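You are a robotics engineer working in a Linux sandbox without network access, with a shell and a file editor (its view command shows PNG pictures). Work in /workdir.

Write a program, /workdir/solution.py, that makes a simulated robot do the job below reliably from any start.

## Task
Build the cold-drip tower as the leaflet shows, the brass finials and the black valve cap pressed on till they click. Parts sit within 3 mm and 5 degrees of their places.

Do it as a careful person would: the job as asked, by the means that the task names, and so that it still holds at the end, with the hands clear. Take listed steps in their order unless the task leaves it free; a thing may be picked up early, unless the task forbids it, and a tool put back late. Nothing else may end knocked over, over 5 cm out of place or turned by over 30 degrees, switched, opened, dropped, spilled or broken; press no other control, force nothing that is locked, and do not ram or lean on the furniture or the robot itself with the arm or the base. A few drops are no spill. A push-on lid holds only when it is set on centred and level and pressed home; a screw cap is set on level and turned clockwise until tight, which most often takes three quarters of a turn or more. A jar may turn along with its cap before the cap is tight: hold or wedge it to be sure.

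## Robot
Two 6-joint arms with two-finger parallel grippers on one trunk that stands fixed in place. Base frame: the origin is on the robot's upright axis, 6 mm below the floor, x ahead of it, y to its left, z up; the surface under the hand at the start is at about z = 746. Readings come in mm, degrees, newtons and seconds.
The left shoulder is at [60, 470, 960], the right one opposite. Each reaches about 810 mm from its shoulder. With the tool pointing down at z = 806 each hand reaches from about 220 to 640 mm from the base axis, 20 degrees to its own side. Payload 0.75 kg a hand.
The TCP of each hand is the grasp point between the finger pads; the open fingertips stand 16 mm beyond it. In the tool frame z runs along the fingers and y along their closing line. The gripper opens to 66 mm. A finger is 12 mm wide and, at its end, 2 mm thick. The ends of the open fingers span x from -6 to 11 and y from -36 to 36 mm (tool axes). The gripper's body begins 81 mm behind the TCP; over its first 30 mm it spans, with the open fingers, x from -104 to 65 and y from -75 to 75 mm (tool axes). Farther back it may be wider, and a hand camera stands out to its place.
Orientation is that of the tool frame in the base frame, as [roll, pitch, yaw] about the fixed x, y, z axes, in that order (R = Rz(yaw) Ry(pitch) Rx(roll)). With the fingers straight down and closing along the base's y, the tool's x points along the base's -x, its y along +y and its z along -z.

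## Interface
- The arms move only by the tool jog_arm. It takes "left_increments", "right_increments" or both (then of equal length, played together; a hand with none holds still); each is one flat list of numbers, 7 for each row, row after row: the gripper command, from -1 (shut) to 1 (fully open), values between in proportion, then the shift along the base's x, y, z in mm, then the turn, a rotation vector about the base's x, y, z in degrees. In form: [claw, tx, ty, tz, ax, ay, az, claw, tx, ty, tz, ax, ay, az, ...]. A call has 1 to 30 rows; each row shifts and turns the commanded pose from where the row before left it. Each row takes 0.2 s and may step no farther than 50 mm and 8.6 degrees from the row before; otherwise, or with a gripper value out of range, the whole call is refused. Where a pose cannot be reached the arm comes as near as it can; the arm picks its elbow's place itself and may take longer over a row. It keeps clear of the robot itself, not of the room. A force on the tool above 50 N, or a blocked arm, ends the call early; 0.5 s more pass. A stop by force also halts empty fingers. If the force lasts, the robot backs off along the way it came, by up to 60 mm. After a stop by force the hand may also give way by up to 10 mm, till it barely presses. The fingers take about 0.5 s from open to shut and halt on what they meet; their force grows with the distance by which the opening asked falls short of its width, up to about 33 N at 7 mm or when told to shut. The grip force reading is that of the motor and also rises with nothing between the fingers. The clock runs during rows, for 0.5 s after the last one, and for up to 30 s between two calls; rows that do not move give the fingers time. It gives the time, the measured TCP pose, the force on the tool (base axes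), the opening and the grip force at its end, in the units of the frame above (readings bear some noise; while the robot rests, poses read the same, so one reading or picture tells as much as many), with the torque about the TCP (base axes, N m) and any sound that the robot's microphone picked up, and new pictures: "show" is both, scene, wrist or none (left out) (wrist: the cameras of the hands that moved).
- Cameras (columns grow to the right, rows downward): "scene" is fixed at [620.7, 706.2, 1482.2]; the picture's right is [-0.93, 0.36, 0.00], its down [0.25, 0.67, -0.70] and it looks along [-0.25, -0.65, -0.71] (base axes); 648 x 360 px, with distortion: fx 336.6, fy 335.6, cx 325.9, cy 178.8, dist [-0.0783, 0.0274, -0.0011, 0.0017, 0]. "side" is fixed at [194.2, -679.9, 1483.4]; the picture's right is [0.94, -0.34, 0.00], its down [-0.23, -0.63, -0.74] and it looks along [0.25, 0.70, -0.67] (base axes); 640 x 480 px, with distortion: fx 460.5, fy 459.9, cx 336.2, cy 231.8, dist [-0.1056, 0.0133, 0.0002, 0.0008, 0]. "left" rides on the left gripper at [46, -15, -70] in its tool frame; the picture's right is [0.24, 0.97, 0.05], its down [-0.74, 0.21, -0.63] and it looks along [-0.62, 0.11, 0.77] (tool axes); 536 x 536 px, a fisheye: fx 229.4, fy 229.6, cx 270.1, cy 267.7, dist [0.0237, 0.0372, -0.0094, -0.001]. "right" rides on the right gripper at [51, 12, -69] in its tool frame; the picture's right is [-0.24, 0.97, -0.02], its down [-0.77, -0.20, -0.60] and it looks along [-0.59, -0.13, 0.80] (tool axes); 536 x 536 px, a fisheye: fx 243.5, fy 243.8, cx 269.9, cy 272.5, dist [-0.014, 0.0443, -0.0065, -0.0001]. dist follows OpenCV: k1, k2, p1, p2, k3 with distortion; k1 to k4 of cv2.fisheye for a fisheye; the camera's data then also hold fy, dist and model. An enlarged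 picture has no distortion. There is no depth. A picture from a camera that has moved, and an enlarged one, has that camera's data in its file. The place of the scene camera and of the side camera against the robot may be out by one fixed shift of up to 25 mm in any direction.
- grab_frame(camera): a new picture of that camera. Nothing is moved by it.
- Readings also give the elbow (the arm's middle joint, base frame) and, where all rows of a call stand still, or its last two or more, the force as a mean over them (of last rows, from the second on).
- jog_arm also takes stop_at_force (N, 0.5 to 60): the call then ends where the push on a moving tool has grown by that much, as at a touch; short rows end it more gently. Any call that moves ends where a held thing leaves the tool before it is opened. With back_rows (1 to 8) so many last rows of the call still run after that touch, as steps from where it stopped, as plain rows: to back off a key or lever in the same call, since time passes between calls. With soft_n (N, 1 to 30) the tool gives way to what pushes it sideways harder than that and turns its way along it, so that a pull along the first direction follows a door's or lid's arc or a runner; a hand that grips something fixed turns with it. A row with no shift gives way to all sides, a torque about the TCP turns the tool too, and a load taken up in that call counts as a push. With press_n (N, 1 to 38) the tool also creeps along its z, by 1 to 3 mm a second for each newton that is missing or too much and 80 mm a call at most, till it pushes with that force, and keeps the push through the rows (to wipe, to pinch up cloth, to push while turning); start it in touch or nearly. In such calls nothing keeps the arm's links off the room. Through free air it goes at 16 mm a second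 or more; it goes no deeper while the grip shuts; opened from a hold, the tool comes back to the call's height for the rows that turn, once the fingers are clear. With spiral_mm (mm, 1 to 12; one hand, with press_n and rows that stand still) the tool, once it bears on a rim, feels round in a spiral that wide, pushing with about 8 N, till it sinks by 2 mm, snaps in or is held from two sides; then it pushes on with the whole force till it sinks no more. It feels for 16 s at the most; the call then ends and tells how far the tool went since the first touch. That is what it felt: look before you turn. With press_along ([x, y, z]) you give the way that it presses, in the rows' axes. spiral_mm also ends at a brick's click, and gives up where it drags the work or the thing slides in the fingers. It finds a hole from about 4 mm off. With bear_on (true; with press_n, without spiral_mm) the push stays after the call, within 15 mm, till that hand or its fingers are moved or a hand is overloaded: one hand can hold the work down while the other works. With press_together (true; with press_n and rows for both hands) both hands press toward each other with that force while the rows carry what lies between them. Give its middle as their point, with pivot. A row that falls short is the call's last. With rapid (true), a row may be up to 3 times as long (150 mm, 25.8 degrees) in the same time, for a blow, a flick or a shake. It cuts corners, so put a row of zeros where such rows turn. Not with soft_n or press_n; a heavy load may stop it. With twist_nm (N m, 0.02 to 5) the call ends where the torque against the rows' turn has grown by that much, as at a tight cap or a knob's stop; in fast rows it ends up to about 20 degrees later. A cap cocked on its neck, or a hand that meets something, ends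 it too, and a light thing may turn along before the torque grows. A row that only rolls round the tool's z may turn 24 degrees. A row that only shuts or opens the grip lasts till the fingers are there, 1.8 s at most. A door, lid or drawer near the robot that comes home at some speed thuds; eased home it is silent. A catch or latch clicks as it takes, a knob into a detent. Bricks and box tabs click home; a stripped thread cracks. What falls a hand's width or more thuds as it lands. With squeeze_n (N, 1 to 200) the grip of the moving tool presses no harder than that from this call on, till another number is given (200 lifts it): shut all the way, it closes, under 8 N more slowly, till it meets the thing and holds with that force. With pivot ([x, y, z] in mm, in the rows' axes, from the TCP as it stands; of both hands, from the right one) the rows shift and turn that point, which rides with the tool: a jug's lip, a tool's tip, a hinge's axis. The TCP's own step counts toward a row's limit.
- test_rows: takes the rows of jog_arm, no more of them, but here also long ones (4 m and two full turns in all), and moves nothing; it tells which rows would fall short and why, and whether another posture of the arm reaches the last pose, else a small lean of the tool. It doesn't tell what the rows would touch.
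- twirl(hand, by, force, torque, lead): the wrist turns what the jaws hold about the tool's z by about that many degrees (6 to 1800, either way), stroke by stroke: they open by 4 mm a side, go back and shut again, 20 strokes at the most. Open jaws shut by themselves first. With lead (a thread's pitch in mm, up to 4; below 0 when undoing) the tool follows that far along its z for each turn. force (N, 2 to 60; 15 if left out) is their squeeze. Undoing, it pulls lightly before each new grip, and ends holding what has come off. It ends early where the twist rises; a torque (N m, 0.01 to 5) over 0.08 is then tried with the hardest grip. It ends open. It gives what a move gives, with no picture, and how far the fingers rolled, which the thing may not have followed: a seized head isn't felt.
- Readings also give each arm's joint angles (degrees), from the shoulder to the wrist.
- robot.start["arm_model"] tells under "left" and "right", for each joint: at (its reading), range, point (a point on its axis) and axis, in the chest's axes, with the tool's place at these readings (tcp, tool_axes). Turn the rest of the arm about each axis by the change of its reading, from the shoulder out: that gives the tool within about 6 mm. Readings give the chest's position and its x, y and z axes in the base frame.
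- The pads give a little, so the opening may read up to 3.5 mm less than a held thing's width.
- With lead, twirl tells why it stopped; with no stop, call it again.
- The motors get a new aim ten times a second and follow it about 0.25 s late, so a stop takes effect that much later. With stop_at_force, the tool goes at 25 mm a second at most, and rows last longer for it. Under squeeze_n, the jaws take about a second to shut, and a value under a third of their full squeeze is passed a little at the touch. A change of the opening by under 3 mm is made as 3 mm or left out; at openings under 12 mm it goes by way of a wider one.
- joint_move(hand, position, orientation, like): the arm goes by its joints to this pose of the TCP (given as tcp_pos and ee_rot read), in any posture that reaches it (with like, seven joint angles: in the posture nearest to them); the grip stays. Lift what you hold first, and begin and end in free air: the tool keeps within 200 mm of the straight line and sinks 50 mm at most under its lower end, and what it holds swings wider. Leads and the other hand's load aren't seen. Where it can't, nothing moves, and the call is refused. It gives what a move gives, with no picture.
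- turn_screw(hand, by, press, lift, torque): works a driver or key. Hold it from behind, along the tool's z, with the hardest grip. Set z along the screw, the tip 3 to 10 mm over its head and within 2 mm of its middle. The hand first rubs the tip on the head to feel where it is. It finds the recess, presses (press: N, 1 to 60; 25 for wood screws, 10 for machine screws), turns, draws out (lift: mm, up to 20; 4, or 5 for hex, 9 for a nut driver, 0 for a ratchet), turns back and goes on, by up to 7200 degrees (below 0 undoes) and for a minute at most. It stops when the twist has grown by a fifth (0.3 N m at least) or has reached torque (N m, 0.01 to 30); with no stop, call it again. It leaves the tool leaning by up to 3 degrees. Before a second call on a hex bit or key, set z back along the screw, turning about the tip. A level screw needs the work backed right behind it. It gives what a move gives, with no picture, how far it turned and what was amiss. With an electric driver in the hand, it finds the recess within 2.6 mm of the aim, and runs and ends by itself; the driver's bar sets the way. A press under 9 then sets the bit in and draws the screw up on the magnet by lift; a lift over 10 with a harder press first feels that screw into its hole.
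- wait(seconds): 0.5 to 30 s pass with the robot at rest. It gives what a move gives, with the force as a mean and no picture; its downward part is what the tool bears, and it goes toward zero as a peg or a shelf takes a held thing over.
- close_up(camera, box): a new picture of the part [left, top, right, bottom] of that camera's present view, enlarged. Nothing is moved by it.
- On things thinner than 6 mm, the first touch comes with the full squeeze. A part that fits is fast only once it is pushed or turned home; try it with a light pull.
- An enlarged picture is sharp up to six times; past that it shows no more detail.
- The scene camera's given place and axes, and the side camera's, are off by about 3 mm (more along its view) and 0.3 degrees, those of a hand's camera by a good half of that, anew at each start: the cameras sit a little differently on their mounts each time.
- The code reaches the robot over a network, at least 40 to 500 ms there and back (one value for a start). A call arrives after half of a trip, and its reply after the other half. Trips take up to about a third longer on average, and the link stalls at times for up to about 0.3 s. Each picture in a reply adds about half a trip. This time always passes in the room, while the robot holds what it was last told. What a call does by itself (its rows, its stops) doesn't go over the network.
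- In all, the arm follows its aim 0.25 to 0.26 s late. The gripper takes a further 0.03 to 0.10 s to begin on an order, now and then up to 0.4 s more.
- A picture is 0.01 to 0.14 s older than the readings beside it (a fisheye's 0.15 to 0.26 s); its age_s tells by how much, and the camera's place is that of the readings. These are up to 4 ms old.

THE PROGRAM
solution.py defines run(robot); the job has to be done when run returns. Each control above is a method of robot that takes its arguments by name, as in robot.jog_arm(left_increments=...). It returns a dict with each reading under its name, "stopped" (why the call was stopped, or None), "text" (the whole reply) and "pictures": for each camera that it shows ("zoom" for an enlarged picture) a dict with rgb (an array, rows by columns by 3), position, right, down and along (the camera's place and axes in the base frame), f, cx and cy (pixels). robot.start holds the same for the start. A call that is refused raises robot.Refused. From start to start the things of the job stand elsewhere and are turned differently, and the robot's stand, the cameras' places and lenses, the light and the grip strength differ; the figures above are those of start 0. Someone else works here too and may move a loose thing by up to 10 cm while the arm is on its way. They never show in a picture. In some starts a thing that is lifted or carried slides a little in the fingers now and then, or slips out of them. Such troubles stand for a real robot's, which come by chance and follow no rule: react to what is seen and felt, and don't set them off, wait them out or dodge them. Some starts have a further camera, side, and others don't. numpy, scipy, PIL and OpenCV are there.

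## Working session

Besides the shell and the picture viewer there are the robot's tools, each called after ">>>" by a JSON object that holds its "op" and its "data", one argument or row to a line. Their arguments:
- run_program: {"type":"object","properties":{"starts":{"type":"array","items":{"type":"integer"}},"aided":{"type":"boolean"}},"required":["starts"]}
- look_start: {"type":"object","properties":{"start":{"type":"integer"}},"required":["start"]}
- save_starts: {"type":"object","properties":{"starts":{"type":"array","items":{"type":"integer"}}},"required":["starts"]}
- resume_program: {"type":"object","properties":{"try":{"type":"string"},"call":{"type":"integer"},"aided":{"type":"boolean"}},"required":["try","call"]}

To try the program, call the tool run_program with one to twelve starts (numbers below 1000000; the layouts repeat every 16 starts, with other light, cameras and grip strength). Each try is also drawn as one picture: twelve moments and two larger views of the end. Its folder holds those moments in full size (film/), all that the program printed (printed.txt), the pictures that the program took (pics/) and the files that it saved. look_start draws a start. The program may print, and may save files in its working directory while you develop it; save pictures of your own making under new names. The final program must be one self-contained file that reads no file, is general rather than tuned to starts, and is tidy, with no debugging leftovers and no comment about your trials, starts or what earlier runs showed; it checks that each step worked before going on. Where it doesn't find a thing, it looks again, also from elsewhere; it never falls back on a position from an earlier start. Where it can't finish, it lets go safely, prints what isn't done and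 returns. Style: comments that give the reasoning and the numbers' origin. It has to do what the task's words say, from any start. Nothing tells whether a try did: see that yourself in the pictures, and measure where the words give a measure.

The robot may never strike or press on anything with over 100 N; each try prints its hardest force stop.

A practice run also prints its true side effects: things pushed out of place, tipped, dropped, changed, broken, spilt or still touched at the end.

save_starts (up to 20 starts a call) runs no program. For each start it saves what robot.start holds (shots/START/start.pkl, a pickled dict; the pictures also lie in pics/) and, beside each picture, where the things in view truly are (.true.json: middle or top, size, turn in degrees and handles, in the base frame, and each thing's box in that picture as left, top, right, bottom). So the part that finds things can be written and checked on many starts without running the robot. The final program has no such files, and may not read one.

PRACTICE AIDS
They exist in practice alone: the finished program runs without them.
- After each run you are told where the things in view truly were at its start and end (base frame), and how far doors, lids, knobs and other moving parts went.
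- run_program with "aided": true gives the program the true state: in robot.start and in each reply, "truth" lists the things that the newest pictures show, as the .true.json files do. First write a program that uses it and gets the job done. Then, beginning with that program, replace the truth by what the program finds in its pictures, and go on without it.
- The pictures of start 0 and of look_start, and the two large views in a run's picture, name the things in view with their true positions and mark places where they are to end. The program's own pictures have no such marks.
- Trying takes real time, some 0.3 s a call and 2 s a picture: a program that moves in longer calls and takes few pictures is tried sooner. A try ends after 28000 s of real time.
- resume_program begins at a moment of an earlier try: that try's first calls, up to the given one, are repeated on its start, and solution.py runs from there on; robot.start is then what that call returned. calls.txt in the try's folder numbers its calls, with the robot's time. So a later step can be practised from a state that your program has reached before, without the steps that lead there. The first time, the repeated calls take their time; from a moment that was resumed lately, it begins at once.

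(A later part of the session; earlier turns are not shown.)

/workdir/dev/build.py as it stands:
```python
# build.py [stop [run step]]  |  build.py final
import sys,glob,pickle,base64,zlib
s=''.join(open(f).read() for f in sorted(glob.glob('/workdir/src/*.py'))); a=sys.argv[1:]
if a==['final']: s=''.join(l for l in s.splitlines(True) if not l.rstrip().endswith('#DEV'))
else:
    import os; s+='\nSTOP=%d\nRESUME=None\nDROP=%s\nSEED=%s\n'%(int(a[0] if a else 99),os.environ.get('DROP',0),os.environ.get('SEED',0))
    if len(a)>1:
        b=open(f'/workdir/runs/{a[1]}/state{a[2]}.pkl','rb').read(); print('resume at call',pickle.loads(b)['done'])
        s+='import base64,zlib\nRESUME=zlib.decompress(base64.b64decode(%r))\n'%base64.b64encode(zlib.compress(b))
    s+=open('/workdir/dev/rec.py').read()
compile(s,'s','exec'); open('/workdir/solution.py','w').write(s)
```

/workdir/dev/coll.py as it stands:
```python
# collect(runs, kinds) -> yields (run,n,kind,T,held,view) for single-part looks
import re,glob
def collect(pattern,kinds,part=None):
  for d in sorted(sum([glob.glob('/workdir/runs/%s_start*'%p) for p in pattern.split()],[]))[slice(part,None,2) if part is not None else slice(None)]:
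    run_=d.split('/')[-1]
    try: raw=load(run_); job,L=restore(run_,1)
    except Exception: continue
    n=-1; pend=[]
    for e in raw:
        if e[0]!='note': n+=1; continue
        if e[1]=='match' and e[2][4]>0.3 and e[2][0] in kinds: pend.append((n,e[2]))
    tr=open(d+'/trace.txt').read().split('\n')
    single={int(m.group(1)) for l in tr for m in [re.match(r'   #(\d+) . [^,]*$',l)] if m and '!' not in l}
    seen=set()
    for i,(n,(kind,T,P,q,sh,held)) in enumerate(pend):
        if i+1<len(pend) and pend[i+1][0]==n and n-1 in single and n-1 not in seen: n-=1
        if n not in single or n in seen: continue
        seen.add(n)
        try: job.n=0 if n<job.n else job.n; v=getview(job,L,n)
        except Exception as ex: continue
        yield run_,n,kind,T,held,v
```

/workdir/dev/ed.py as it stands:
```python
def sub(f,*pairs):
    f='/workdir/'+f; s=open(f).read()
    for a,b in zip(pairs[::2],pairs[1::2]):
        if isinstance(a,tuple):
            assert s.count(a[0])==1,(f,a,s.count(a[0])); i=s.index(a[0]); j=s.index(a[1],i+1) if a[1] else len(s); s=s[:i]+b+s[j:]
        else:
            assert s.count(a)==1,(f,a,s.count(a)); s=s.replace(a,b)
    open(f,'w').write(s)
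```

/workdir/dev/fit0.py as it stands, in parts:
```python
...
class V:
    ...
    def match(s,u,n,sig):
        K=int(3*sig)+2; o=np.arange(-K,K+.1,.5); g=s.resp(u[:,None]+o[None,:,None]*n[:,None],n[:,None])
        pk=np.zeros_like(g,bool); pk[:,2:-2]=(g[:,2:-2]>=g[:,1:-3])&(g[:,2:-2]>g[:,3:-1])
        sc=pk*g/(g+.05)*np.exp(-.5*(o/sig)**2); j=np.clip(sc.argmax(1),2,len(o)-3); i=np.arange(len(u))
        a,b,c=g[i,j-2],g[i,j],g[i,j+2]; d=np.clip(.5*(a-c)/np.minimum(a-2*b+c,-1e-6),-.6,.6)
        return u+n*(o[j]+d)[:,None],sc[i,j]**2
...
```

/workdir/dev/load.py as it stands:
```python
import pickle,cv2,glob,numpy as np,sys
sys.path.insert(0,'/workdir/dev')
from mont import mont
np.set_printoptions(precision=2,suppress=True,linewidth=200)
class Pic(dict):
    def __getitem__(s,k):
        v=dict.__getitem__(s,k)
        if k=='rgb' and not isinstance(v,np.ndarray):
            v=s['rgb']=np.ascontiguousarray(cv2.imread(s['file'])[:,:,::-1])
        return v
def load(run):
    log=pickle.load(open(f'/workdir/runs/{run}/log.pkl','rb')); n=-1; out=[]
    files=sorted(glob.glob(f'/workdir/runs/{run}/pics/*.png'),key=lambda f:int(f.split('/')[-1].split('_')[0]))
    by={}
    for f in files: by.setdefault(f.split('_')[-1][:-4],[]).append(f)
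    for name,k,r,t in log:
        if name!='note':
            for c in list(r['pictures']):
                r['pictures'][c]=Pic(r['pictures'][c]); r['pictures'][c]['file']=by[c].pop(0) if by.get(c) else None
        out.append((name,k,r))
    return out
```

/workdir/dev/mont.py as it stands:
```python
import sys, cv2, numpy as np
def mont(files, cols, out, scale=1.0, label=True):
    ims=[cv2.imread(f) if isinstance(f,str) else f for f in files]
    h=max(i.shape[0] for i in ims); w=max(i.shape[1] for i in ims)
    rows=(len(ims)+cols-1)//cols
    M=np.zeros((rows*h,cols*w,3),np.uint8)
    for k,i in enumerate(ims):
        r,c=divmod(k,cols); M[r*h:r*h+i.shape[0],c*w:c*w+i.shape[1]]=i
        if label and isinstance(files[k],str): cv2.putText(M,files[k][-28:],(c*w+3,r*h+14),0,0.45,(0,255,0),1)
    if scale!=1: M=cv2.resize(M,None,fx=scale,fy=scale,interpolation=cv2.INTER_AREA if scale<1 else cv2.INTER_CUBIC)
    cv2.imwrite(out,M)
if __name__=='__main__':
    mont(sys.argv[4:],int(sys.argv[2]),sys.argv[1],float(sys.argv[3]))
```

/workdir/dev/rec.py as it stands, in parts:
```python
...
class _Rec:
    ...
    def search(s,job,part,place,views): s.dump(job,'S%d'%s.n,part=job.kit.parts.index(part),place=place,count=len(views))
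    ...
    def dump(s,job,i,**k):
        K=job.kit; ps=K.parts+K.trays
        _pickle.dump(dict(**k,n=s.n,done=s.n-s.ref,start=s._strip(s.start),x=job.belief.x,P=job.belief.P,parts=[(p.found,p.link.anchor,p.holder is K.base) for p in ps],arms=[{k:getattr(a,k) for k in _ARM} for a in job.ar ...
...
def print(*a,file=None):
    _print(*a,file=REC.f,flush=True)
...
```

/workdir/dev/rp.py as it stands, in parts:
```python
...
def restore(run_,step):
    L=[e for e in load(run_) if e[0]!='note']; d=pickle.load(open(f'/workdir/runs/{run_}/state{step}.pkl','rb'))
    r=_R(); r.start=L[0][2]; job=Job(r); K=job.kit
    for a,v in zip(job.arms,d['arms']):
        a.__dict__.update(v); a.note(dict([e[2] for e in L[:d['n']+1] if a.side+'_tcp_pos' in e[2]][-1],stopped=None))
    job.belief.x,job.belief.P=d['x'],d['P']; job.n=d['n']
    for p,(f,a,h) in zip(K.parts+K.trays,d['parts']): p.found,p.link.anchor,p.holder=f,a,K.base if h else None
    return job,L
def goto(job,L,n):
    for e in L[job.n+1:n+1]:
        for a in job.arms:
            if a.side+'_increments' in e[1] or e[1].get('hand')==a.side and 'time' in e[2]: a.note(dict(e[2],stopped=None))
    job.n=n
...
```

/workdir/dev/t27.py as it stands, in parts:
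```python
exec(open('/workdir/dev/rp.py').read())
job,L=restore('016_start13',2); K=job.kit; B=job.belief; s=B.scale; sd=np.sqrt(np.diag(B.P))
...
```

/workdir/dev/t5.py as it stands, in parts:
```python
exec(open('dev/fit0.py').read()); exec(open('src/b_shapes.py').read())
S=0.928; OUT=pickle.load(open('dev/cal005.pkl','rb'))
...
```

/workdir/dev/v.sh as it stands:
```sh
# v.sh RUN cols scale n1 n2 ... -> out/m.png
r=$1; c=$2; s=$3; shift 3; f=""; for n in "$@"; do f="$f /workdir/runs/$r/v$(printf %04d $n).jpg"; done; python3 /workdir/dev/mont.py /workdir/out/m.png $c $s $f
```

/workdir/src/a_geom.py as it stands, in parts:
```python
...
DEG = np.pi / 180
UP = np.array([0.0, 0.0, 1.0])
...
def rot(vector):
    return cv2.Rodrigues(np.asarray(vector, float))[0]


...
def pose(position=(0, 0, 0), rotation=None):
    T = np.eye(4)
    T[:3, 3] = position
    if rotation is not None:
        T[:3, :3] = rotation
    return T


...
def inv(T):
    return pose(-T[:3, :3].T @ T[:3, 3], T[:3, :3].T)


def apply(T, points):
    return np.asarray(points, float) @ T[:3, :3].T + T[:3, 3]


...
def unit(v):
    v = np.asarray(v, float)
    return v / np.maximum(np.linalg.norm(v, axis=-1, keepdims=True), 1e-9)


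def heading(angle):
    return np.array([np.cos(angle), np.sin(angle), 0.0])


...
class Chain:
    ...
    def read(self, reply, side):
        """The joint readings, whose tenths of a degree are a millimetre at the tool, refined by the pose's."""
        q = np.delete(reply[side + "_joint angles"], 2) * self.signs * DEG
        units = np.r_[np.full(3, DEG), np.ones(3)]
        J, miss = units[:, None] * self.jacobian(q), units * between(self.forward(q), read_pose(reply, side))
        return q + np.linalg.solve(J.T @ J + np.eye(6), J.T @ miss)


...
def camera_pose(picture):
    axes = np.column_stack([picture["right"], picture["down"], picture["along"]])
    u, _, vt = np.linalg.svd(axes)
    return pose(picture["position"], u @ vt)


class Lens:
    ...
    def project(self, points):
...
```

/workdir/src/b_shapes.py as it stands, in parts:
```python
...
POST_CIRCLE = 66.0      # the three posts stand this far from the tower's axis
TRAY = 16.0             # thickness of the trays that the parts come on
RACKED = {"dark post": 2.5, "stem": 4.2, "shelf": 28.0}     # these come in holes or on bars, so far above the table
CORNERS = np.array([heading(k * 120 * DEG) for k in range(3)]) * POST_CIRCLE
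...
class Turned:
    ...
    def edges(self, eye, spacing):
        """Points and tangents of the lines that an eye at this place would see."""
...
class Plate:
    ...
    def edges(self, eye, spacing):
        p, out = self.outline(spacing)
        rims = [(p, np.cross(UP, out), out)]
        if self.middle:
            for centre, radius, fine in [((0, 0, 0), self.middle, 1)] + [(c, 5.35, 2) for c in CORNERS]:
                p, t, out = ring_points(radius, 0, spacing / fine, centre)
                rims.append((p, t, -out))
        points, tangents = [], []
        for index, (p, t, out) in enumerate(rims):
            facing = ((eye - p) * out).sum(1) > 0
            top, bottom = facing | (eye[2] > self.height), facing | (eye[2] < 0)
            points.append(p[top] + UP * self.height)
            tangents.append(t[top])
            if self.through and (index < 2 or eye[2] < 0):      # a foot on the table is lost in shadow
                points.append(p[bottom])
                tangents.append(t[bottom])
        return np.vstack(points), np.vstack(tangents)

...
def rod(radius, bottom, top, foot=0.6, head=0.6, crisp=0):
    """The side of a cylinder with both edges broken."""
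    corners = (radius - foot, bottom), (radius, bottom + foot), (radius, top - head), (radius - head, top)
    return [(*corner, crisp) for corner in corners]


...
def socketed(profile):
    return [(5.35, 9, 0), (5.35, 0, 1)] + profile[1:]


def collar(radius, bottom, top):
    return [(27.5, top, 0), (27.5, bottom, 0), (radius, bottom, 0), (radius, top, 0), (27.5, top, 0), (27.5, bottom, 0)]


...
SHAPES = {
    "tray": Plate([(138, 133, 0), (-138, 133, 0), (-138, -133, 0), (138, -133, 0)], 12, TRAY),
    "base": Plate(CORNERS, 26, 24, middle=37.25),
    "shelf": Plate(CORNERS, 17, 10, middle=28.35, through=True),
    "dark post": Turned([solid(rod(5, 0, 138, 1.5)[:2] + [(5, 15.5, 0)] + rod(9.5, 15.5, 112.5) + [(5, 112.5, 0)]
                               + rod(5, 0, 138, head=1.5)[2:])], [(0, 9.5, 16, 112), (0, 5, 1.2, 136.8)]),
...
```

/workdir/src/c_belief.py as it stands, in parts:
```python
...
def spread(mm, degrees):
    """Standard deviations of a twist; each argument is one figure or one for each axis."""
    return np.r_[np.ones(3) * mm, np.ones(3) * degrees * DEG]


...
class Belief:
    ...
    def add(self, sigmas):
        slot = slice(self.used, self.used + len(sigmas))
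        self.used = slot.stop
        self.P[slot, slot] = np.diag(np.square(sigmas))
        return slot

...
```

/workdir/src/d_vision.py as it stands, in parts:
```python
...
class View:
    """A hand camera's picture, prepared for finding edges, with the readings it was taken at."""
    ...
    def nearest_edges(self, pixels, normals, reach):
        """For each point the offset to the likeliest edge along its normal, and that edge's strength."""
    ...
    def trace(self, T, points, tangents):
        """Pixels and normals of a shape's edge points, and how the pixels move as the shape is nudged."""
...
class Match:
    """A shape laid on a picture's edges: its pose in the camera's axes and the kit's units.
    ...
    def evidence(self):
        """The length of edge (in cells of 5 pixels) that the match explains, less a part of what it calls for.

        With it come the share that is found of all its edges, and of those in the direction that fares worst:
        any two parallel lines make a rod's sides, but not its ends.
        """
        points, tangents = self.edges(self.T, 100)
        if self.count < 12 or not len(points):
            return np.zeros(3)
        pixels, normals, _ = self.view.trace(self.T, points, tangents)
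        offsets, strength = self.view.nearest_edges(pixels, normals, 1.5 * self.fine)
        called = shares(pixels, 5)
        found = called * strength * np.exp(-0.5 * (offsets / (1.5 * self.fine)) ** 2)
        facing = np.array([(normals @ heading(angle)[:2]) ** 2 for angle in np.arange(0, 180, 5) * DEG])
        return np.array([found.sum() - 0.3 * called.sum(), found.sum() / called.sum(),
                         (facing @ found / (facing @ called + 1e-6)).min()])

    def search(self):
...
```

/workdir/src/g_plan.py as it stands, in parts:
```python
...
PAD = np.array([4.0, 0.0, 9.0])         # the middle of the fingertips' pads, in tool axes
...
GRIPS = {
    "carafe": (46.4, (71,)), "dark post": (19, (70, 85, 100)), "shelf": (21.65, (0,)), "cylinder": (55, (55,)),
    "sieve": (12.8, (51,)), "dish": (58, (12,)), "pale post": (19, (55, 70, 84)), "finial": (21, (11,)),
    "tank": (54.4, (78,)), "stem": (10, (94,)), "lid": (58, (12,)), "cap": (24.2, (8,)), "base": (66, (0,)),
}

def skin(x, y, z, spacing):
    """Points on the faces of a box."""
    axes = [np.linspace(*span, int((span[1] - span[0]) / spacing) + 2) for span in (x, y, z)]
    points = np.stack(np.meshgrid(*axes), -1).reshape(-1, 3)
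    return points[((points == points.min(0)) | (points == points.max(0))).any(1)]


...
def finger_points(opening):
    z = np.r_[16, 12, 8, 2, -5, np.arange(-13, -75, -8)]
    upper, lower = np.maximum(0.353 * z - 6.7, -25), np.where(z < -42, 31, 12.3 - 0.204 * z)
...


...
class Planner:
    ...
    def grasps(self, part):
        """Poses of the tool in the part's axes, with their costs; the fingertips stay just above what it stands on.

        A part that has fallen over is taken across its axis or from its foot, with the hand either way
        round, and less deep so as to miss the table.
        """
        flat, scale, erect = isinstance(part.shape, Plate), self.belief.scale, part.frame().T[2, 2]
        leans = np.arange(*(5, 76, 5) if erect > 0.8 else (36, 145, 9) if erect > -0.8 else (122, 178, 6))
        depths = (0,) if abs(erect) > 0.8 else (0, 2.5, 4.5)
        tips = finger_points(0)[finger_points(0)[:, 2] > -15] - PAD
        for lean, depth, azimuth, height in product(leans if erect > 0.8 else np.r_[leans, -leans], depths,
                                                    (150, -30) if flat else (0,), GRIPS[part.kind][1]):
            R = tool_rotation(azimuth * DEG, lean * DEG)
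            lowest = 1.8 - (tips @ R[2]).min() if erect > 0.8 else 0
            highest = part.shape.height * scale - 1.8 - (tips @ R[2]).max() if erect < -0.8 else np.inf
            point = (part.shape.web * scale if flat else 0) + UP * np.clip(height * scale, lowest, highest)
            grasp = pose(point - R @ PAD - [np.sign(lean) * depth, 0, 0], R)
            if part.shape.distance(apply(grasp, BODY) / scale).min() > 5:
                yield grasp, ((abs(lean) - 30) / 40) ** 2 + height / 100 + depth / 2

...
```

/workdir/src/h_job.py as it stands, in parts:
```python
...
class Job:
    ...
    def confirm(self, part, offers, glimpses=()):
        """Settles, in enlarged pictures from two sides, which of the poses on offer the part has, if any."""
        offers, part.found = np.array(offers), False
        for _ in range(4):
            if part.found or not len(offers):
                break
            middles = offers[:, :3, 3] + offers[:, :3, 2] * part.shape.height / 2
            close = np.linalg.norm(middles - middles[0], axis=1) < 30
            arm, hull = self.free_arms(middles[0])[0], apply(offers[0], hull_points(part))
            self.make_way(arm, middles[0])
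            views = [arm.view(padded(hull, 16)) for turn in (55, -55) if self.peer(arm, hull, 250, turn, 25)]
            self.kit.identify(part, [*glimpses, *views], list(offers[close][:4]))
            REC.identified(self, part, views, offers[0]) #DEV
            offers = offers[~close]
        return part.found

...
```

```bash
cd /workdir && awk '/== step 16 /,0' runs/032_start111/trace.txt | sed -n '/DROPPED/,$p' | cut -c1-150 | head -32; echo ----; awk '/== step 16 /,0' runs/032_start122/trace.txt | sed -n '/DROPPED/,$p' | cut -c1-130 | head -12; echo ----; awk '/other way round/,/does not go in/' runs/032_start125/trace.txt | cut -c1-140 | head -44; ls runs/032_start111/*.jpg | wc -l
```

```text
DROPPED
TROUBLE tank dropped 655
lost at [ 605.9 -112.1  296.5]
   offer [ 509.5 -178.5  830.1] [ 0.  0. -1.] 61/58 60/55 60/57 60/58 29/27 29/27 31/28 28/26
   #667 r tank q54 s100 u0 d0.1
   #668 r tank q54 s100 u1 d0.1
  found [ 509.3 -177.9  829.7] [-0.  0. -1.]
tank None None cost inf 18.5
   #672 r tank q51 s98 u5 d13.5W
   #674 r tank q12 s100 u0 d0.1!
TROUBLE tank it is not where it was 674
   offer [ 519.5 -170.7  829.8] [-0.  0. -1.] 62/59 60/58 61/59 60/56 31/28 28/26 31/29 27/24
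   #679 r tank q54 s100 u0 d0.0
   #680 r tank q54 s100 u0 d0.0
  found [ 531.6 -162.1  829.3] [-0.  0. -1.]
tank None None cost inf 19.1
   #684 r tank q15 s85 u0 d0.3!
TROUBLE tank it is not where it was 684
   offer [716.6 -15.6 771.5] [-0.8 -0.6  0. ] 11/8 19/15 16/15 13/11 11/7 11/8 10/7 9/7 12/9 10/8 16/11 7/6 13/10 8/6 15/10 8/6
   offer [ 531.6 -162.1  829.3] [-0.  0. -1.] 7/4 6/4 7/4 6/4 7/4 6/4 7/4 6/4
   offer [684.  -27.2 771.5] [0.7 0.7 0. ] 18/16 20/13 21/17 13/3 13/12 9/7 10/9 11/7
   offer [694.1 -36.4 771.5] [1.  0.1 0. ] 21/16 19/13 21/17 17/14 16/13 16/12 26/15 10/9 25/11 12/9 35/9 16/12 16/12 14/13 20/16 15/12 19/17 14/12 19
   offer [565.9  -3.1 771.5] [0.5 0.9 0. ] 58/45 11/9 56/44 10/9 23/23 26/25 21/14 13/11 26/20 11/10 24/20 28/27
   offer [712.7 -36.8 771.5] [-1.   0.2  0. ] 17/8 14/10 16/8 21/20 16/12 16/14 16/13 12/10 13/8 15/13 14/7 13/11
   offer [ 385.1 -147.   771.5] [-1.  -0.1  0. ] 18/4 7/4 22/8 7/3 19/6 9/3 20/6 8/4
   offer [ 441.3 -299.2  786.3] [-0.  1.  0.] 10/4 21/6 14/11 10/5 13/9 17/7 12/7 13/7 14/8 11/3 18/11 8/4
   offer [360.1  38.6 991.5] [ 1.  -0.3  0. ] 15/12 9/4 16/14 8/7 17/15 7/7 17/16 10/9
   offer [238.5  30.1 771.5] [1.  0.2 0. ] 13/6 12/7 10/6 18/5 11/4 13/4 8/4 15/6
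   offer [ 458.8 -311.2  786.3] [0. 1. 0.] 14/10 9/5 15/9 9/5 15/10 8/3 16/12 10/4 11/5 14/4 16/6 7/4 10/3 15/3 15/10 11/5 14/8 10/3 16/8 7/4
   offer [ 455.9 -458.   771.5] [1.  0.1 0. ] 8/3 13/12 8/3 13/13 7/3 12/11 8/4 9/3
   offer [ 457.6 -282.8  786.3] [-0.1 -1.   0. ] 13/4 10/4 20/6 7/4 14/4 7/7 19/6 8/5 10/4 10/7 9/4 10/5
   offer [ 189.9 -310.   771.5] [1.  0.1 0. ] 17/14 7/6 24/13 11/7 21/8 10/8 16/8 9/8 19/10 10/8 18/11 9/8 17/13 8/8 22/12 11/7 20/14 10/10 21/9 12/10
----
DROPPED
TROUBLE tank dropped 707
lost at [ 613.5 -143.3  187.7]
   offer [728.5 -39.5 734.9] [0. 0. 1.] 55/50 58/57 54/51 58/56 23/22 22/20 25/24 23/18 22/18 17/14 21/20 18/14 29/27 30/29 29/28 
   #720 r tank q47 s100 u0 d0.0
   #721 r tank q53 s100 u0 d0.1
  found [727.7 -38.4 734.8] [-0. -0.  1.]
tank None None cost inf inf
TROUBLE tank no hand can take it and put it in 721
   offer [727.7 -38.4 734.8] [-0. -0.  1.] 54/50 59/57 54/50 59/57 29/26 30/30 30/28 30/29
   #724 r tank q47 s100 u0 d0.1
   #725 r tank q52 s100 u0 d0.1
----
TROUBLE finial it may lie the other way round 614
   offer [390.4 176.2 748.1] [-0. -0.  1.] 79/78 67/66 82/80 83/81 80/79 61/60 83/83 82/81 65/64 60/57 62/56 60/54 65/64 55/51 62/56 60/51
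   #621 l fini q61 s100 u0 d0.1
   #622 l fini q60 s100 u0 d0.1
  found [390.2 175.7 767.4] [-0.  0. -1.]
finial None None cost inf 17.1
   #625 l fini q53 s84 u1 d0.7
   #627 l fini q52 s82 u2 d0.8
  at grasp [ 0.  -1.1  0.8]
  opening 18.2 of 19.4
   #633 l fini q75 s64 u4 d3.5
   #640 l fini q80 s57 u0 d2.0
  laid [411.2 202.3 756.4] [-0.8  0.6 -0. ] [ 0.5  0.5 -2.3]
finial left lean 36 cost 4.9 inf
   #651 l fini q82 s100 u3 d5.2
   #653 l fini q86 s100 u4 d1.6
  at grasp [0.3 0.1 0.2]
  opening 18.2 of 19.4
   #659 l fini q84 s72 u0 d0.9
   #667 l shel q82 s12 u3 d2.0, pale q0 s0 u0 d0.0!, fini q90 s87 u2 d2.2
   #668 r shel q83 s35 u2 d1.3, pale q63 s18 u4 d0.5, fini q65 s50 u1 d1.5
  miss [-0.3  0.1 27.7] tilt [0.7 2.8]
   #670 l shel q76 s4 u0 d0.3!, pale q0 s0 u0 d0.0!, fini q92 s89 u0 d0.5
   #671 r shel q85 s31 u0 d0.3, pale q72 s23 u1 d0.3, fini q58 s51 u5 d0.8
  near [-0.3  0.   1.9]
  down 6 [ 1.  -2.3  6.6] [0.1 0.  6.3]
  down 6 [ 1.1 -1.5  6.9] [-2.5  1.9 10.6]
stuck finial [ 1.1 -1.5  1.4]
   #677 l shel q80 s10 u0 d0.8, pale q0 s0 u0 d0.0!, fini q92 s89 u0 d1.1
   #678 r shel q83 s35 u4 d0.8, pale q65 s19 u0 d0.1, fini q58 s51 u1 d1.1
  miss [-0.3 -0.1 26.3] tilt [0.1 0.5]
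   #680 l shel q79 s4 u0 d0.1!, pale q0 s0 u0 d0.0!, fini q92 s89 u0 d0.3
   #681 r shel q83 s32 u0 d0.1, pale q75 s22 u1 d0.2, fini q58 s51 u6 d0.6
  near [-0.9 -0.5  3. ]
  near [-0.   0.3  2.2]
  down 6 [ 1.8 -2.   6.9] [-0.5 -1.1  6.7]
  down 6 [ 2.2 -3.4  7. ] [-0.2 -2.6 11.1]
stuck finial [ 2.2 -3.4  1.5]
   #691 l shel q76 s11 u1 d1.1, pale q0 s0 u0 d0.0!, fini q92 s87 u0 d1.6
   #692 r shel q84 s39 u1 d0.4, pale q69 s20 u4 d0.3, fini q59 s54 u2 d1.3
  miss [ 0.3  0.5 24.8] tilt [1.4 0.9]
   #694 l shel q83 s4 u1 d0.6!, pale q0 s0 u0 d0.0!, fini q92 s89 u0 d0.4
   #695 r shel q86 s37 u0 d0.3, pale q77 s23 u4 d0.2, fini q52 s43 u3 d0.7
  near [0.3 0.2 2.9]
225
```

```bash
cd /workdir && grep -B5 'other way round 614' runs/032_start125/trace.txt | cut -c1-100; sed -n '/does not go in 868/,$p' runs/032_start125/trace.txt | cut -c1-130 | head -12; echo; grep -B2 -A4 'other way round' runs/032_start113/trace.txt runs/032_start122/trace.txt -h | cut -c1-150;  sh dev/v.sh 032_start125 4 0.6 612 614 621 622 627 633 653 668; python3 - <<'E'
import sys; sys.path.insert(0,'/workdir/dev')
from load import *
L=[e for e in load('032_start111') if e[0]!='note']; last=None
for n in range(650,len(L)):
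    for t in L[n][2].get('truth',[]):
        if t['name']=='water tank':
            c=(tuple(int(v/3) for v in t['centre']),t['tilt'])
            if c!=last: print(n,[int(v) for v in t['centre']],t['tilt'],end='; '); last=c
E
```

```text
  press l 0 [ 1.3 -1.5 -0.8] [-2.3  2.1  6.2] 1
== step 14 call 607
finial left lean 5 cost 1.5 inf
   #612 l fini q84 s100 u0 d0.6
   #614 l fini q84 s100 u1 d0.7
TROUBLE finial it may lie the other way round 614
TROUBLE finial it does not go in 868
   #869 l fini q96 s68 u0 d2.8
   #877 l fini q90 s65 u0 d1.2
  laid [404.1 205.8 750.2] [-0.  0.  1.] [ 1.2 -1.8  1.4]
   offer [413.6 205.8 757.9] [-0.8  0.6  0. ] 35/22 29/20 21/17 34/25 29/22 27/26 26/23 22/19
   offer [403.5 205.5 769.3] [ 0.  0. -1.] 82/81 71/67 73/73 65/60 82/80 79/78 83/82 78/76 80/78 82/81 76/68 82/79 35/26 50/36 29/
   #906 l fini q78 s100 u0 d0.2
   #907 l fini q71 s100 u0 d0.2
  found [404.2 206.5 769.2] [ 0.  0. -1.]
finial None None cost inf 16.5
   #912 l fini q74 s100 u0 d0.5
   #914 l fini q74 s100 u2 d0.4

   #811 r cap q83 s100 u3 d4.3
   #813 r cap q85 s100 u3 d0.4
TROUBLE cap it may lie the other way round 813
   offer [ 394.1 -510.4  734.5] [-0.  0.  1.] 42/37 64/57 80/76 79/75 55/48 61/52 76/71 79/75 41/36 48/45 59/57 58/54 47/42 51/48 58/57 57/55
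   offer [ 396.5 -511.5  732.5] [0. 0. 1.] 78/74 78/76 79/75 78/74 59/56 58/54 61/59 54/51 48/41 52/46 48/41 50/41 39/37 53/48 39/34 51/41 59/57 57/54
   #838 r cap q73 s100 u0 d0.3
   #839 r cap q73 s100 u0 d0.3
--
   #844 r cap q82 s100 u3 d3.2
   #846 r cap q85 s100 u5 d0.5
TROUBLE cap it may lie the other way round 846
   offer [ 394.7 -510.3  734. ] [0. 0. 1.] 45/40 74/70 80/77 78/76 63/57 75/74 78/74 77/74 39/34 47/38 60/59 58/54 51/49 51/47 60/59 57/52
   #854 r cap q72 s100 u0 d0.1
   #855 r cap q74 s100 u0 d0.1
  found [ 397.5 -510.9  732.6] [ 0. -0.  1.]
--
   #565 l fini q83 s100 u0 d0.8
   #567 l fini q85 s100 u3 d0.7
TROUBLE finial it may lie the other way round 567
   offer [417.5 169.4 750.6] [ 0. -0.  1.] 80/79 52/50 80/80 63/43 76/76 39/31 78/77 44/40 60/58 52/48 58/48 61/54 62/59 38/32 53/43 54/41
   offer [416.5 169.5 752. ] [0. 0. 1.] 83/82 87/86 83/82 87/86 54/53 29/19 55/54 32/24 74/69 33/27 75/71 31/25 58/54 60/58 47/41 64/61 58/54 60/58 50
   #597 l fini q82 s100 u0 d0.2
   #598 l fini q85 s100 u0 d0.1
650 [615, -112, 792] 0; 651 [613, -114, 827] 1; 654 [496, -187, 792] 180; 671 [505, -180, 792] 180; 673 [520, -171, 792] 180; 683 [528, -172, 796] 169; 685 [529, -169, 798] 162; 686 [525, -165, 845] 162; 687 [509, -279, 930] 137; 688 [509, -278, 930] 137; 689 [464, -212, 951] 125; 691 [414, -141, 931] 137; 693 [636, -199, 901] 150; 695 [460, -86, 921] 155; 696 [470, -58, 787] 105; 697 [576, 19, 773] 90; 
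```

View /workdir/out/m.png

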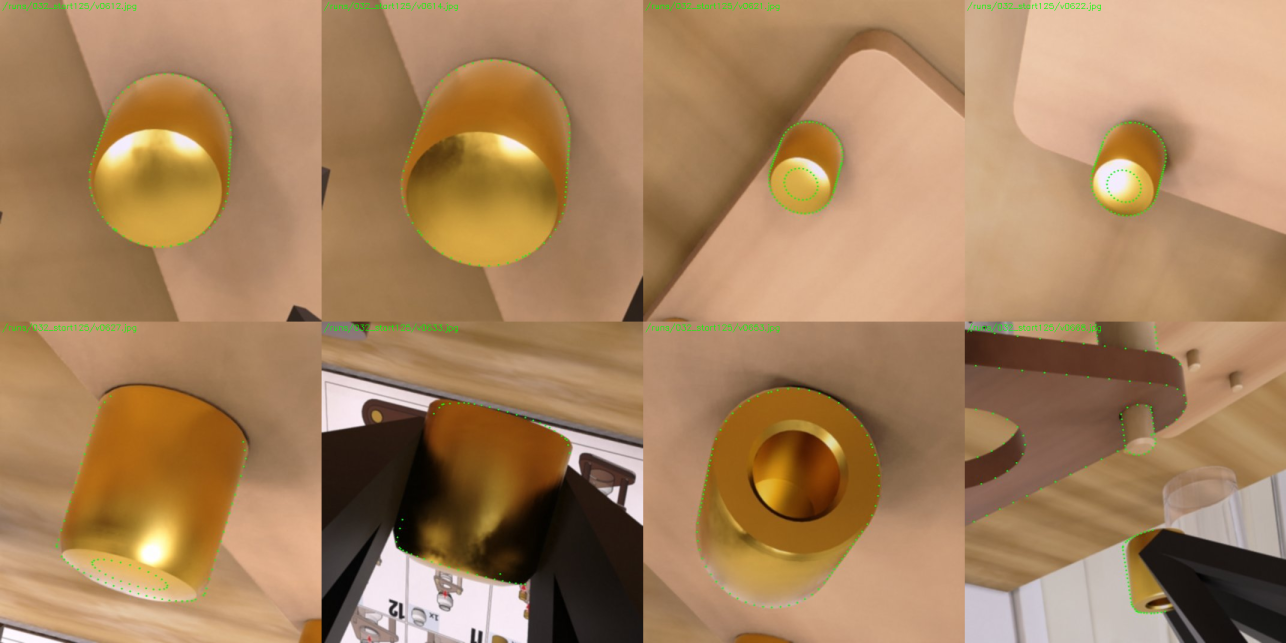

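```bash
cd /workdir && cat dev/load.py; cat > dev/coll2.py <<'E'
# looks(pattern,kinds): like coll.py but from the vNNNN.jpg overlays (dots painted out), since raw pics are gone
import re,glob
def jpgview(job,L,run_,n):
    im=cv2.imread('/workdir/runs/%s/v%04d.jpg'%(run_,n)); f=im.astype(np.float32)
    g=f[...,1]-(f[...,0]+f[...,2])/2; m=(cv2.morphologyEx(g,cv2.MORPH_TOPHAT,np.ones((7,7)))>22)
    im=cv2.inpaint(im,cv2.dilate(m.astype(np.uint8),np.ones((3,3))),3,cv2.INPAINT_NS)
    goto(job,L,n); a=job.arms[L[n][1]['camera']=='right']; p=dict(list(L[n][2]['pictures'].values())[0],rgb=im[...,::-1]); a.read=camera_pose(p)@inv(a.mount); return View(p,a)
def load(run_):
    L=[e[:3] for e in pickle.load(open('/workdir/runs/%s/log.pkl'%run_,'rb'))]
    for p in L[0][2]['pictures'].values(): p['rgb']=np.zeros((536,536,3),np.uint8)
    return L
def looks(pattern,kinds,part=None):
  for d in sorted(sum([glob.glob('/workdir/runs/%s_start*'%p) for p in pattern.split()],[]))[slice(part,None,2) if part is not None else slice(None)]:
    run_=d.split('/')[-1]
    try: raw=load(run_); job,L=restore(run_,1)
    except Exception: continue
    n=-1; pend=[]
    for e in raw:
        if e[0]!='note': n+=1; continue
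        if e[1]=='match' and e[2][4]>0.3 and e[2][0] in kinds: pend.append((n,e[2]))
    tr=open(d+'/trace.txt').read().split('\n')
    single={int(m.group(1)) for l in tr for m in [re.match(r'   #(\d+) . [^,]*$',l)] if m and '!' not in l}
    seen=set()
    for i,(n,(kind,T,P,q,sh,held)) in enumerate(pend):
        if i+1<len(pend) and pend[i+1][0]==n:
            if i+2<len(pend) and pend[i+2][0]==n: continue
            n-=1
        if n not in single or n in seen or L[n][0]!='close_up': continue
        seen.add(n); job.n=0 if n<job.n else job.n
        yield run_,n,kind,T,held,jpgview(job,L,run_,n)
E
cat > dev/t75.py <<'E'
exec(open('/workdir/dev/rp.py').read()); exec(open('/workdir/dev/coll2.py').read())
out=[]
for run_,n,kind,T,held,v in looks('021 024 027 028 032',['finial','cap'],int(sys.argv[1])):
    if held: continue
    S=SHAPES[kind]; eye=inv(T)[:3,3]; up=eye[2]<S.height/2
    U=T if up else T@pose(UP*S.height,rot([0,np.pi,0]))
    m=Match(v,S,U,np.diag((spread(1.5,1.5)*[1,1,1,1,1,0])**2)).search(); p,t=m.edges(m.T,100); k=np.hypot(*p.T[:2])<5.5
    if k.sum()<5: continue
    px,nr,_=v.trace(m.T,p[k],t[k]); off,st=v.nearest_edges(px,nr,1.5*m.fine); h=st*np.exp(-0.5*(off/(1.5*m.fine))**2)
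    a=v.lens.project(apply(m.T,p)); lo,hi=np.clip(a.min(0)-8,0,535).astype(int),np.clip(a.max(0)+8,0,535).astype(int)
    out.append((run_,n,kind,up,h.mean(),abs(unit(inv(m.T)[:3,3])[2]),cv2.resize(v.colour[lo[1]:hi[1],lo[0]:hi[0],::-1].astype(np.uint8),(90,90),interpolation=cv2.INTER_AREA)))
pickle.dump(out,open('/workdir/out/t75_%s.pkl'%sys.argv[1],'wb'))
E
(python3 dev/t75.py 0 & python3 dev/t75.py 1; wait) 2>&1 | tail -5
cat > dev/t76.py <<'E'
import pickle,numpy as np,cv2
o=pickle.load(open('/workdir/out/t75_0.pkl','rb'))+pickle.load(open('/workdir/out/t75_1.pkl','rb')); rows=[]
for k in('finial','cap'):
    a=sorted([e for e in o if e[2]==k],key=lambda e:-e[4]); print(k,len(a),np.histogram([e[4] for e in a],np.arange(0,1.01,.1))[0])
    ims=[]
    for e in a[:45]:
        im=e[6].copy(); cv2.putText(im,'%d'%(100*e[4]),(2,14),0,.5,(0,255,0) if e[3] else (0,0,255),2); ims.append(im)
    rows+=[np.hstack(ims[i:i+15]) for i in(0,15,30)]
cv2.imwrite('/workdir/out/m.png',np.vstack(rows))
E
python3 dev/t76.py
```

```text
import pickle,cv2,glob,numpy as np,sys
sys.path.insert(0,'/workdir/dev')
from mont import mont
np.set_printoptions(precision=2,suppress=True,linewidth=200)
class Pic(dict):
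    def __getitem__(s,k):
        v=dict.__getitem__(s,k)
        if k=='rgb' and not isinstance(v,np.ndarray):
            v=s['rgb']=np.ascontiguousarray(cv2.imread(s['file'])[:,:,::-1])
        return v
def load(run):
    log=pickle.load(open(f'/workdir/runs/{run}/log.pkl','rb')); n=-1; out=[]
    files=sorted(glob.glob(f'/workdir/runs/{run}/pics/*.png'),key=lambda f:int(f.split('/')[-1].split('_')[0]))
    by={}
    for f in files: by.setdefault(f.split('_')[-1][:-4],[]).append(f)
    for name,k,r,t in log:
        if name!='note':
            for c in list(r['pictures']):
                r['pictures'][c]=Pic(r['pictures'][c]); r['pictures'][c]['file']=by[c].pop(0) if by.get(c) else None
        out.append((name,k,r))
    return out
finial 397 [ 94 250  31   6   4   1   4   4   3   0]
cap 131 [ 4 77 29  1  1  1  7  5  3  3]
```

View /workdir/out/m.png

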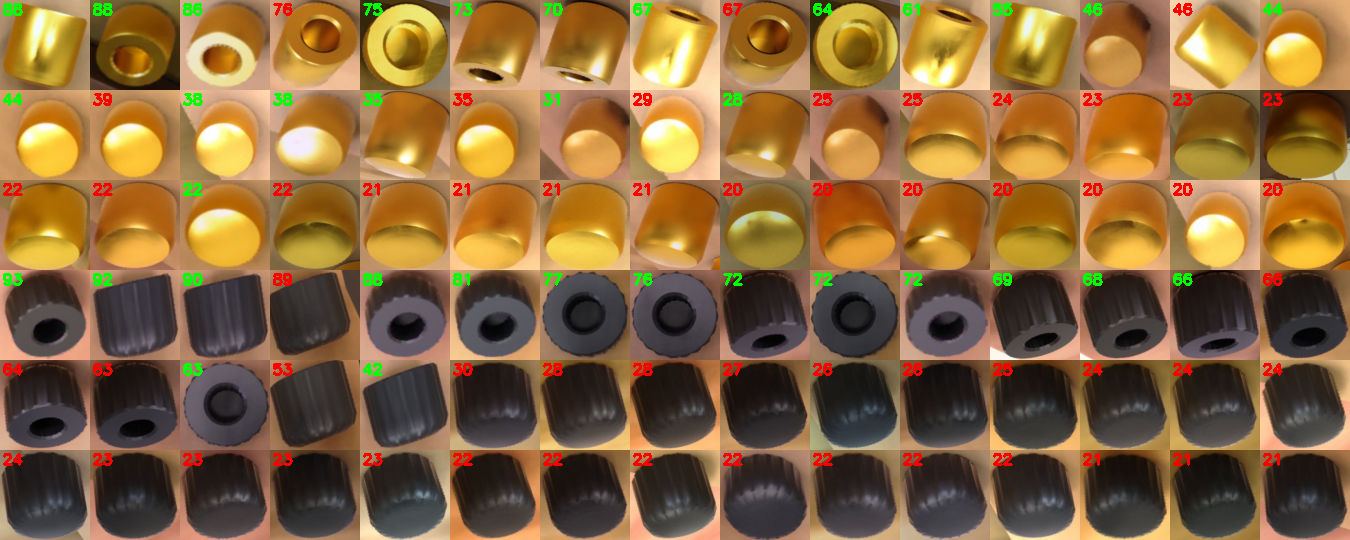

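```bash
cd /workdir && cp -r src src_032 && cat > /tmp/e.py <<'E'
exec(open('dev/ed.py').read())
sub('src/b_shapes.py',
 '''TRAY = 16.0 ''','''SOCKET = 5.35           # radius of the holes that take the posts' tenons and the stem
TRAY = 16.0 ''',
 '[(c, 5.35, 2) for c in CORNERS]','[(c, SOCKET, 2) for c in CORNERS]',
 'return [(5.35, 9, 0), (5.35, 0, 1)] + profile[1:]','return [(SOCKET, 9, 0), (SOCKET, 0, 1)] + profile[1:]')
sub('src/d_vision.py',
 '''        facing = np.array([(normals @ heading(angle)[:2]) ** 2 for angle in np.arange(0, 180, 5) * DEG])
        return np.array([found.sum() - 0.3 * called.sum(), found.sum() / called.sum(),
                         (facing @ found / (facing @ called + 1e-6)).min()])
''','''        explained = found.sum() - 0.3 * called.sum()
        # A knob's outline is much the same either way up, so its socket's rim decides, unless seen edge on.
        # Of a real rim 60 % or more is found; highlights on a dome mimic up to 45 %.
        rim = np.isclose(np.linalg.norm(points, axis=1), SOCKET)
        if rim.sum() > 5:
            steepness = np.clip(-unit(inv(self.T)[:3, 3])[2] - 0.15, 0, 0.5)
            explained += 4 * steepness * (found[rim].sum() / called[rim].sum() - 0.52) * called.sum()
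        facing = np.array([(normals @ heading(angle)[:2]) ** 2 for angle in np.arange(0, 180, 5) * DEG])
        return np.array([explained, found.sum() / called.sum(), (facing @ found / (facing @ called + 1e-6)).min()])
''')
sub('src/h_job.py','[*glimpses, *views]','[*views, *glimpses]')
sub('src/g_plan.py',
 '''

def skin(x, y, z, spacing):''','''# The heights for parts that stand on their heads, where the fingers would not pass a belly or a collar.
FOOT_GRIPS = {"carafe": (), "cylinder": (6,), "tank": (2,)}


def skin(x, y, z, spacing):''',
 '''        tips = finger_points(0)[finger_points(0)[:, 2] > -15] - PAD
''','''        heights = FOOT_GRIPS[part.kind] if erect < -0.8 and part.kind in FOOT_GRIPS else GRIPS[part.kind][1]
        tips = finger_points(0)[finger_points(0)[:, 2] > -15] - PAD
''',
 '(150, -30) if flat else (0,), GRIPS[part.kind][1]):','(150, -30) if flat else (0,), heights):')
E
python3 /tmp/e.py
cat > dev/t77.py <<'E'
exec(open('/workdir/dev/rp.py').read()); exec(open('/workdir/dev/coll2.py').read())
out=[]
for run_,n,kind,T,held,v in looks('021 024 027 028 032',['finial','cap','lid','dish','cylinder'],int(sys.argv[1])):
    if held: continue
    S=SHAPES[kind]; eye=inv(T)[:3,3]; up=eye[2]<S.height/2
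    e=[Match(v,S,U,np.diag((spread(1.5,1.5)*[1,1,1,1,1,0])**2)).search().evidence()[0] for U in (T,T@pose(UP*S.height,rot([0,np.pi,0])))]
    a=v.lens.project(apply(T,S.edges(eye,2)[0])); lo,hi=np.clip(a.min(0)-8,0,535).astype(int),np.clip(a.max(0)+8,0,535).astype(int)
    out.append((run_,n,kind,up,(e[1]-e[0])/max(abs(e[0]),abs(e[1]))*(-1 if up else 1),0,cv2.resize(v.colour[lo[1]:hi[1],lo[0]:hi[0],::-1].astype(np.uint8),(75,75),interpolation=cv2.INTER_AREA)))
pickle.dump(out,open('/workdir/out/t75_%s.pkl'%sys.argv[1],'wb'))
E
(python3 dev/t77.py 0 & python3 dev/t77.py 1; wait) 2>&1 | tail -5
cat > dev/t76.py <<'E'
import pickle,numpy as np,cv2
o=pickle.load(open('/workdir/out/t75_0.pkl','rb'))+pickle.load(open('/workdir/out/t75_1.pkl','rb')); rows=[]
for k in('finial','cap','lid','dish','cylinder'):
    a=sorted([e for e in o if e[2]==k],key=lambda e:-e[4]); print(k,len(a),np.round(np.percentile([e[4] for e in a],[10,50,80]),2))
    ims=[]
    for e in a[:22]:
        im=e[6].copy(); cv2.putText(im,'%d'%(100*e[4]),(2,14),0,.5,(0,255,0) if e[3] else (0,0,255),2); ims.append(im)
    rows+=[np.hstack(ims)]
cv2.imwrite('/workdir/out/m.png',np.vstack(rows))
E
python3 dev/t76.py
```

```text
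finial 397 [-1.85 -1.61 -1.49]
cap 131 [-1.89 -1.51 -1.11]
lid 86 [-0.85 -0.74 -0.61]
dish 116 [-0.97 -0.9  -0.84]
cylinder 101 [-1.21 -1.1  -1.04]
```

View /workdir/out/m.png

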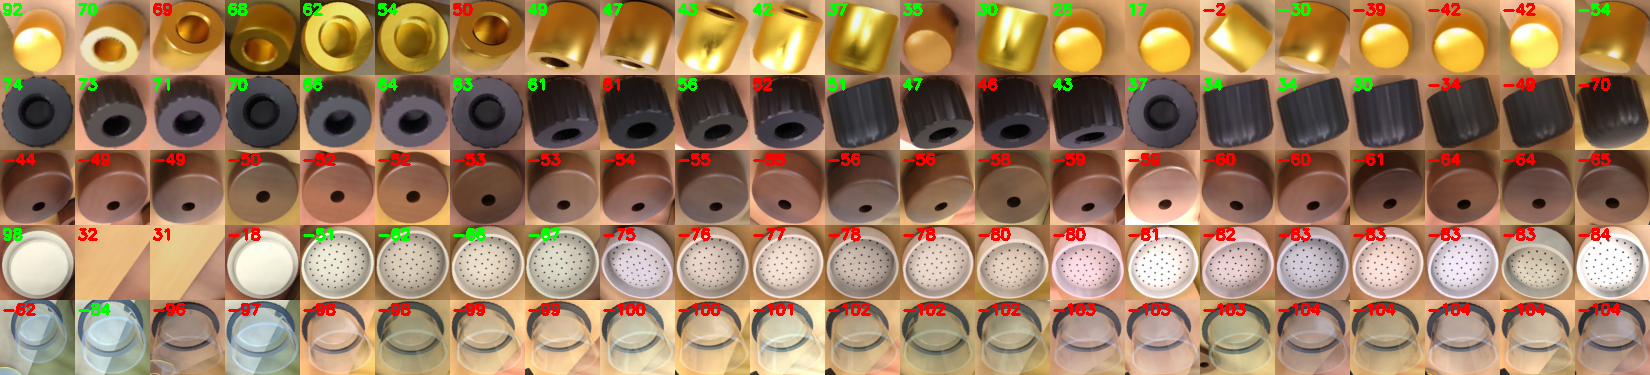

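```bash
cd /workdir && ls src && grep -n "SOCKET" src/*.py && python3 dev/build.py final && awk 'length>120' solution.py | wc -l && grep -n "REC\|#DEV\|DROP" solution.py | head; grep -n "print(" solution.py; wc -l solution.py; python3 -c "import solution"
```

```text
a_geom.py
b_shapes.py
c_belief.py
d_vision.py
e_kit.py
f_arm.py
g_plan.py
h_job.py
src/b_shapes.py:7:SOCKET = 5.35           # radius of the holes that take the posts' tenons and the stem
src/b_shapes.py:116:            for centre, radius, fine in [((0, 0, 0), self.middle, 1)] + [(c, SOCKET, 2) for c in CORNERS]:
src/b_shapes.py:195:    return [(SOCKET, 9, 0), (SOCKET, 0, 1)] + profile[1:]
src/d_vision.py:171:        rim = np.isclose(np.linalg.norm(points, axis=1), SOCKET)
0
2382:    print("Not done: " + ", ".join(job.undone) if job.undone else "The tower is built.")
2382 solution.py
```

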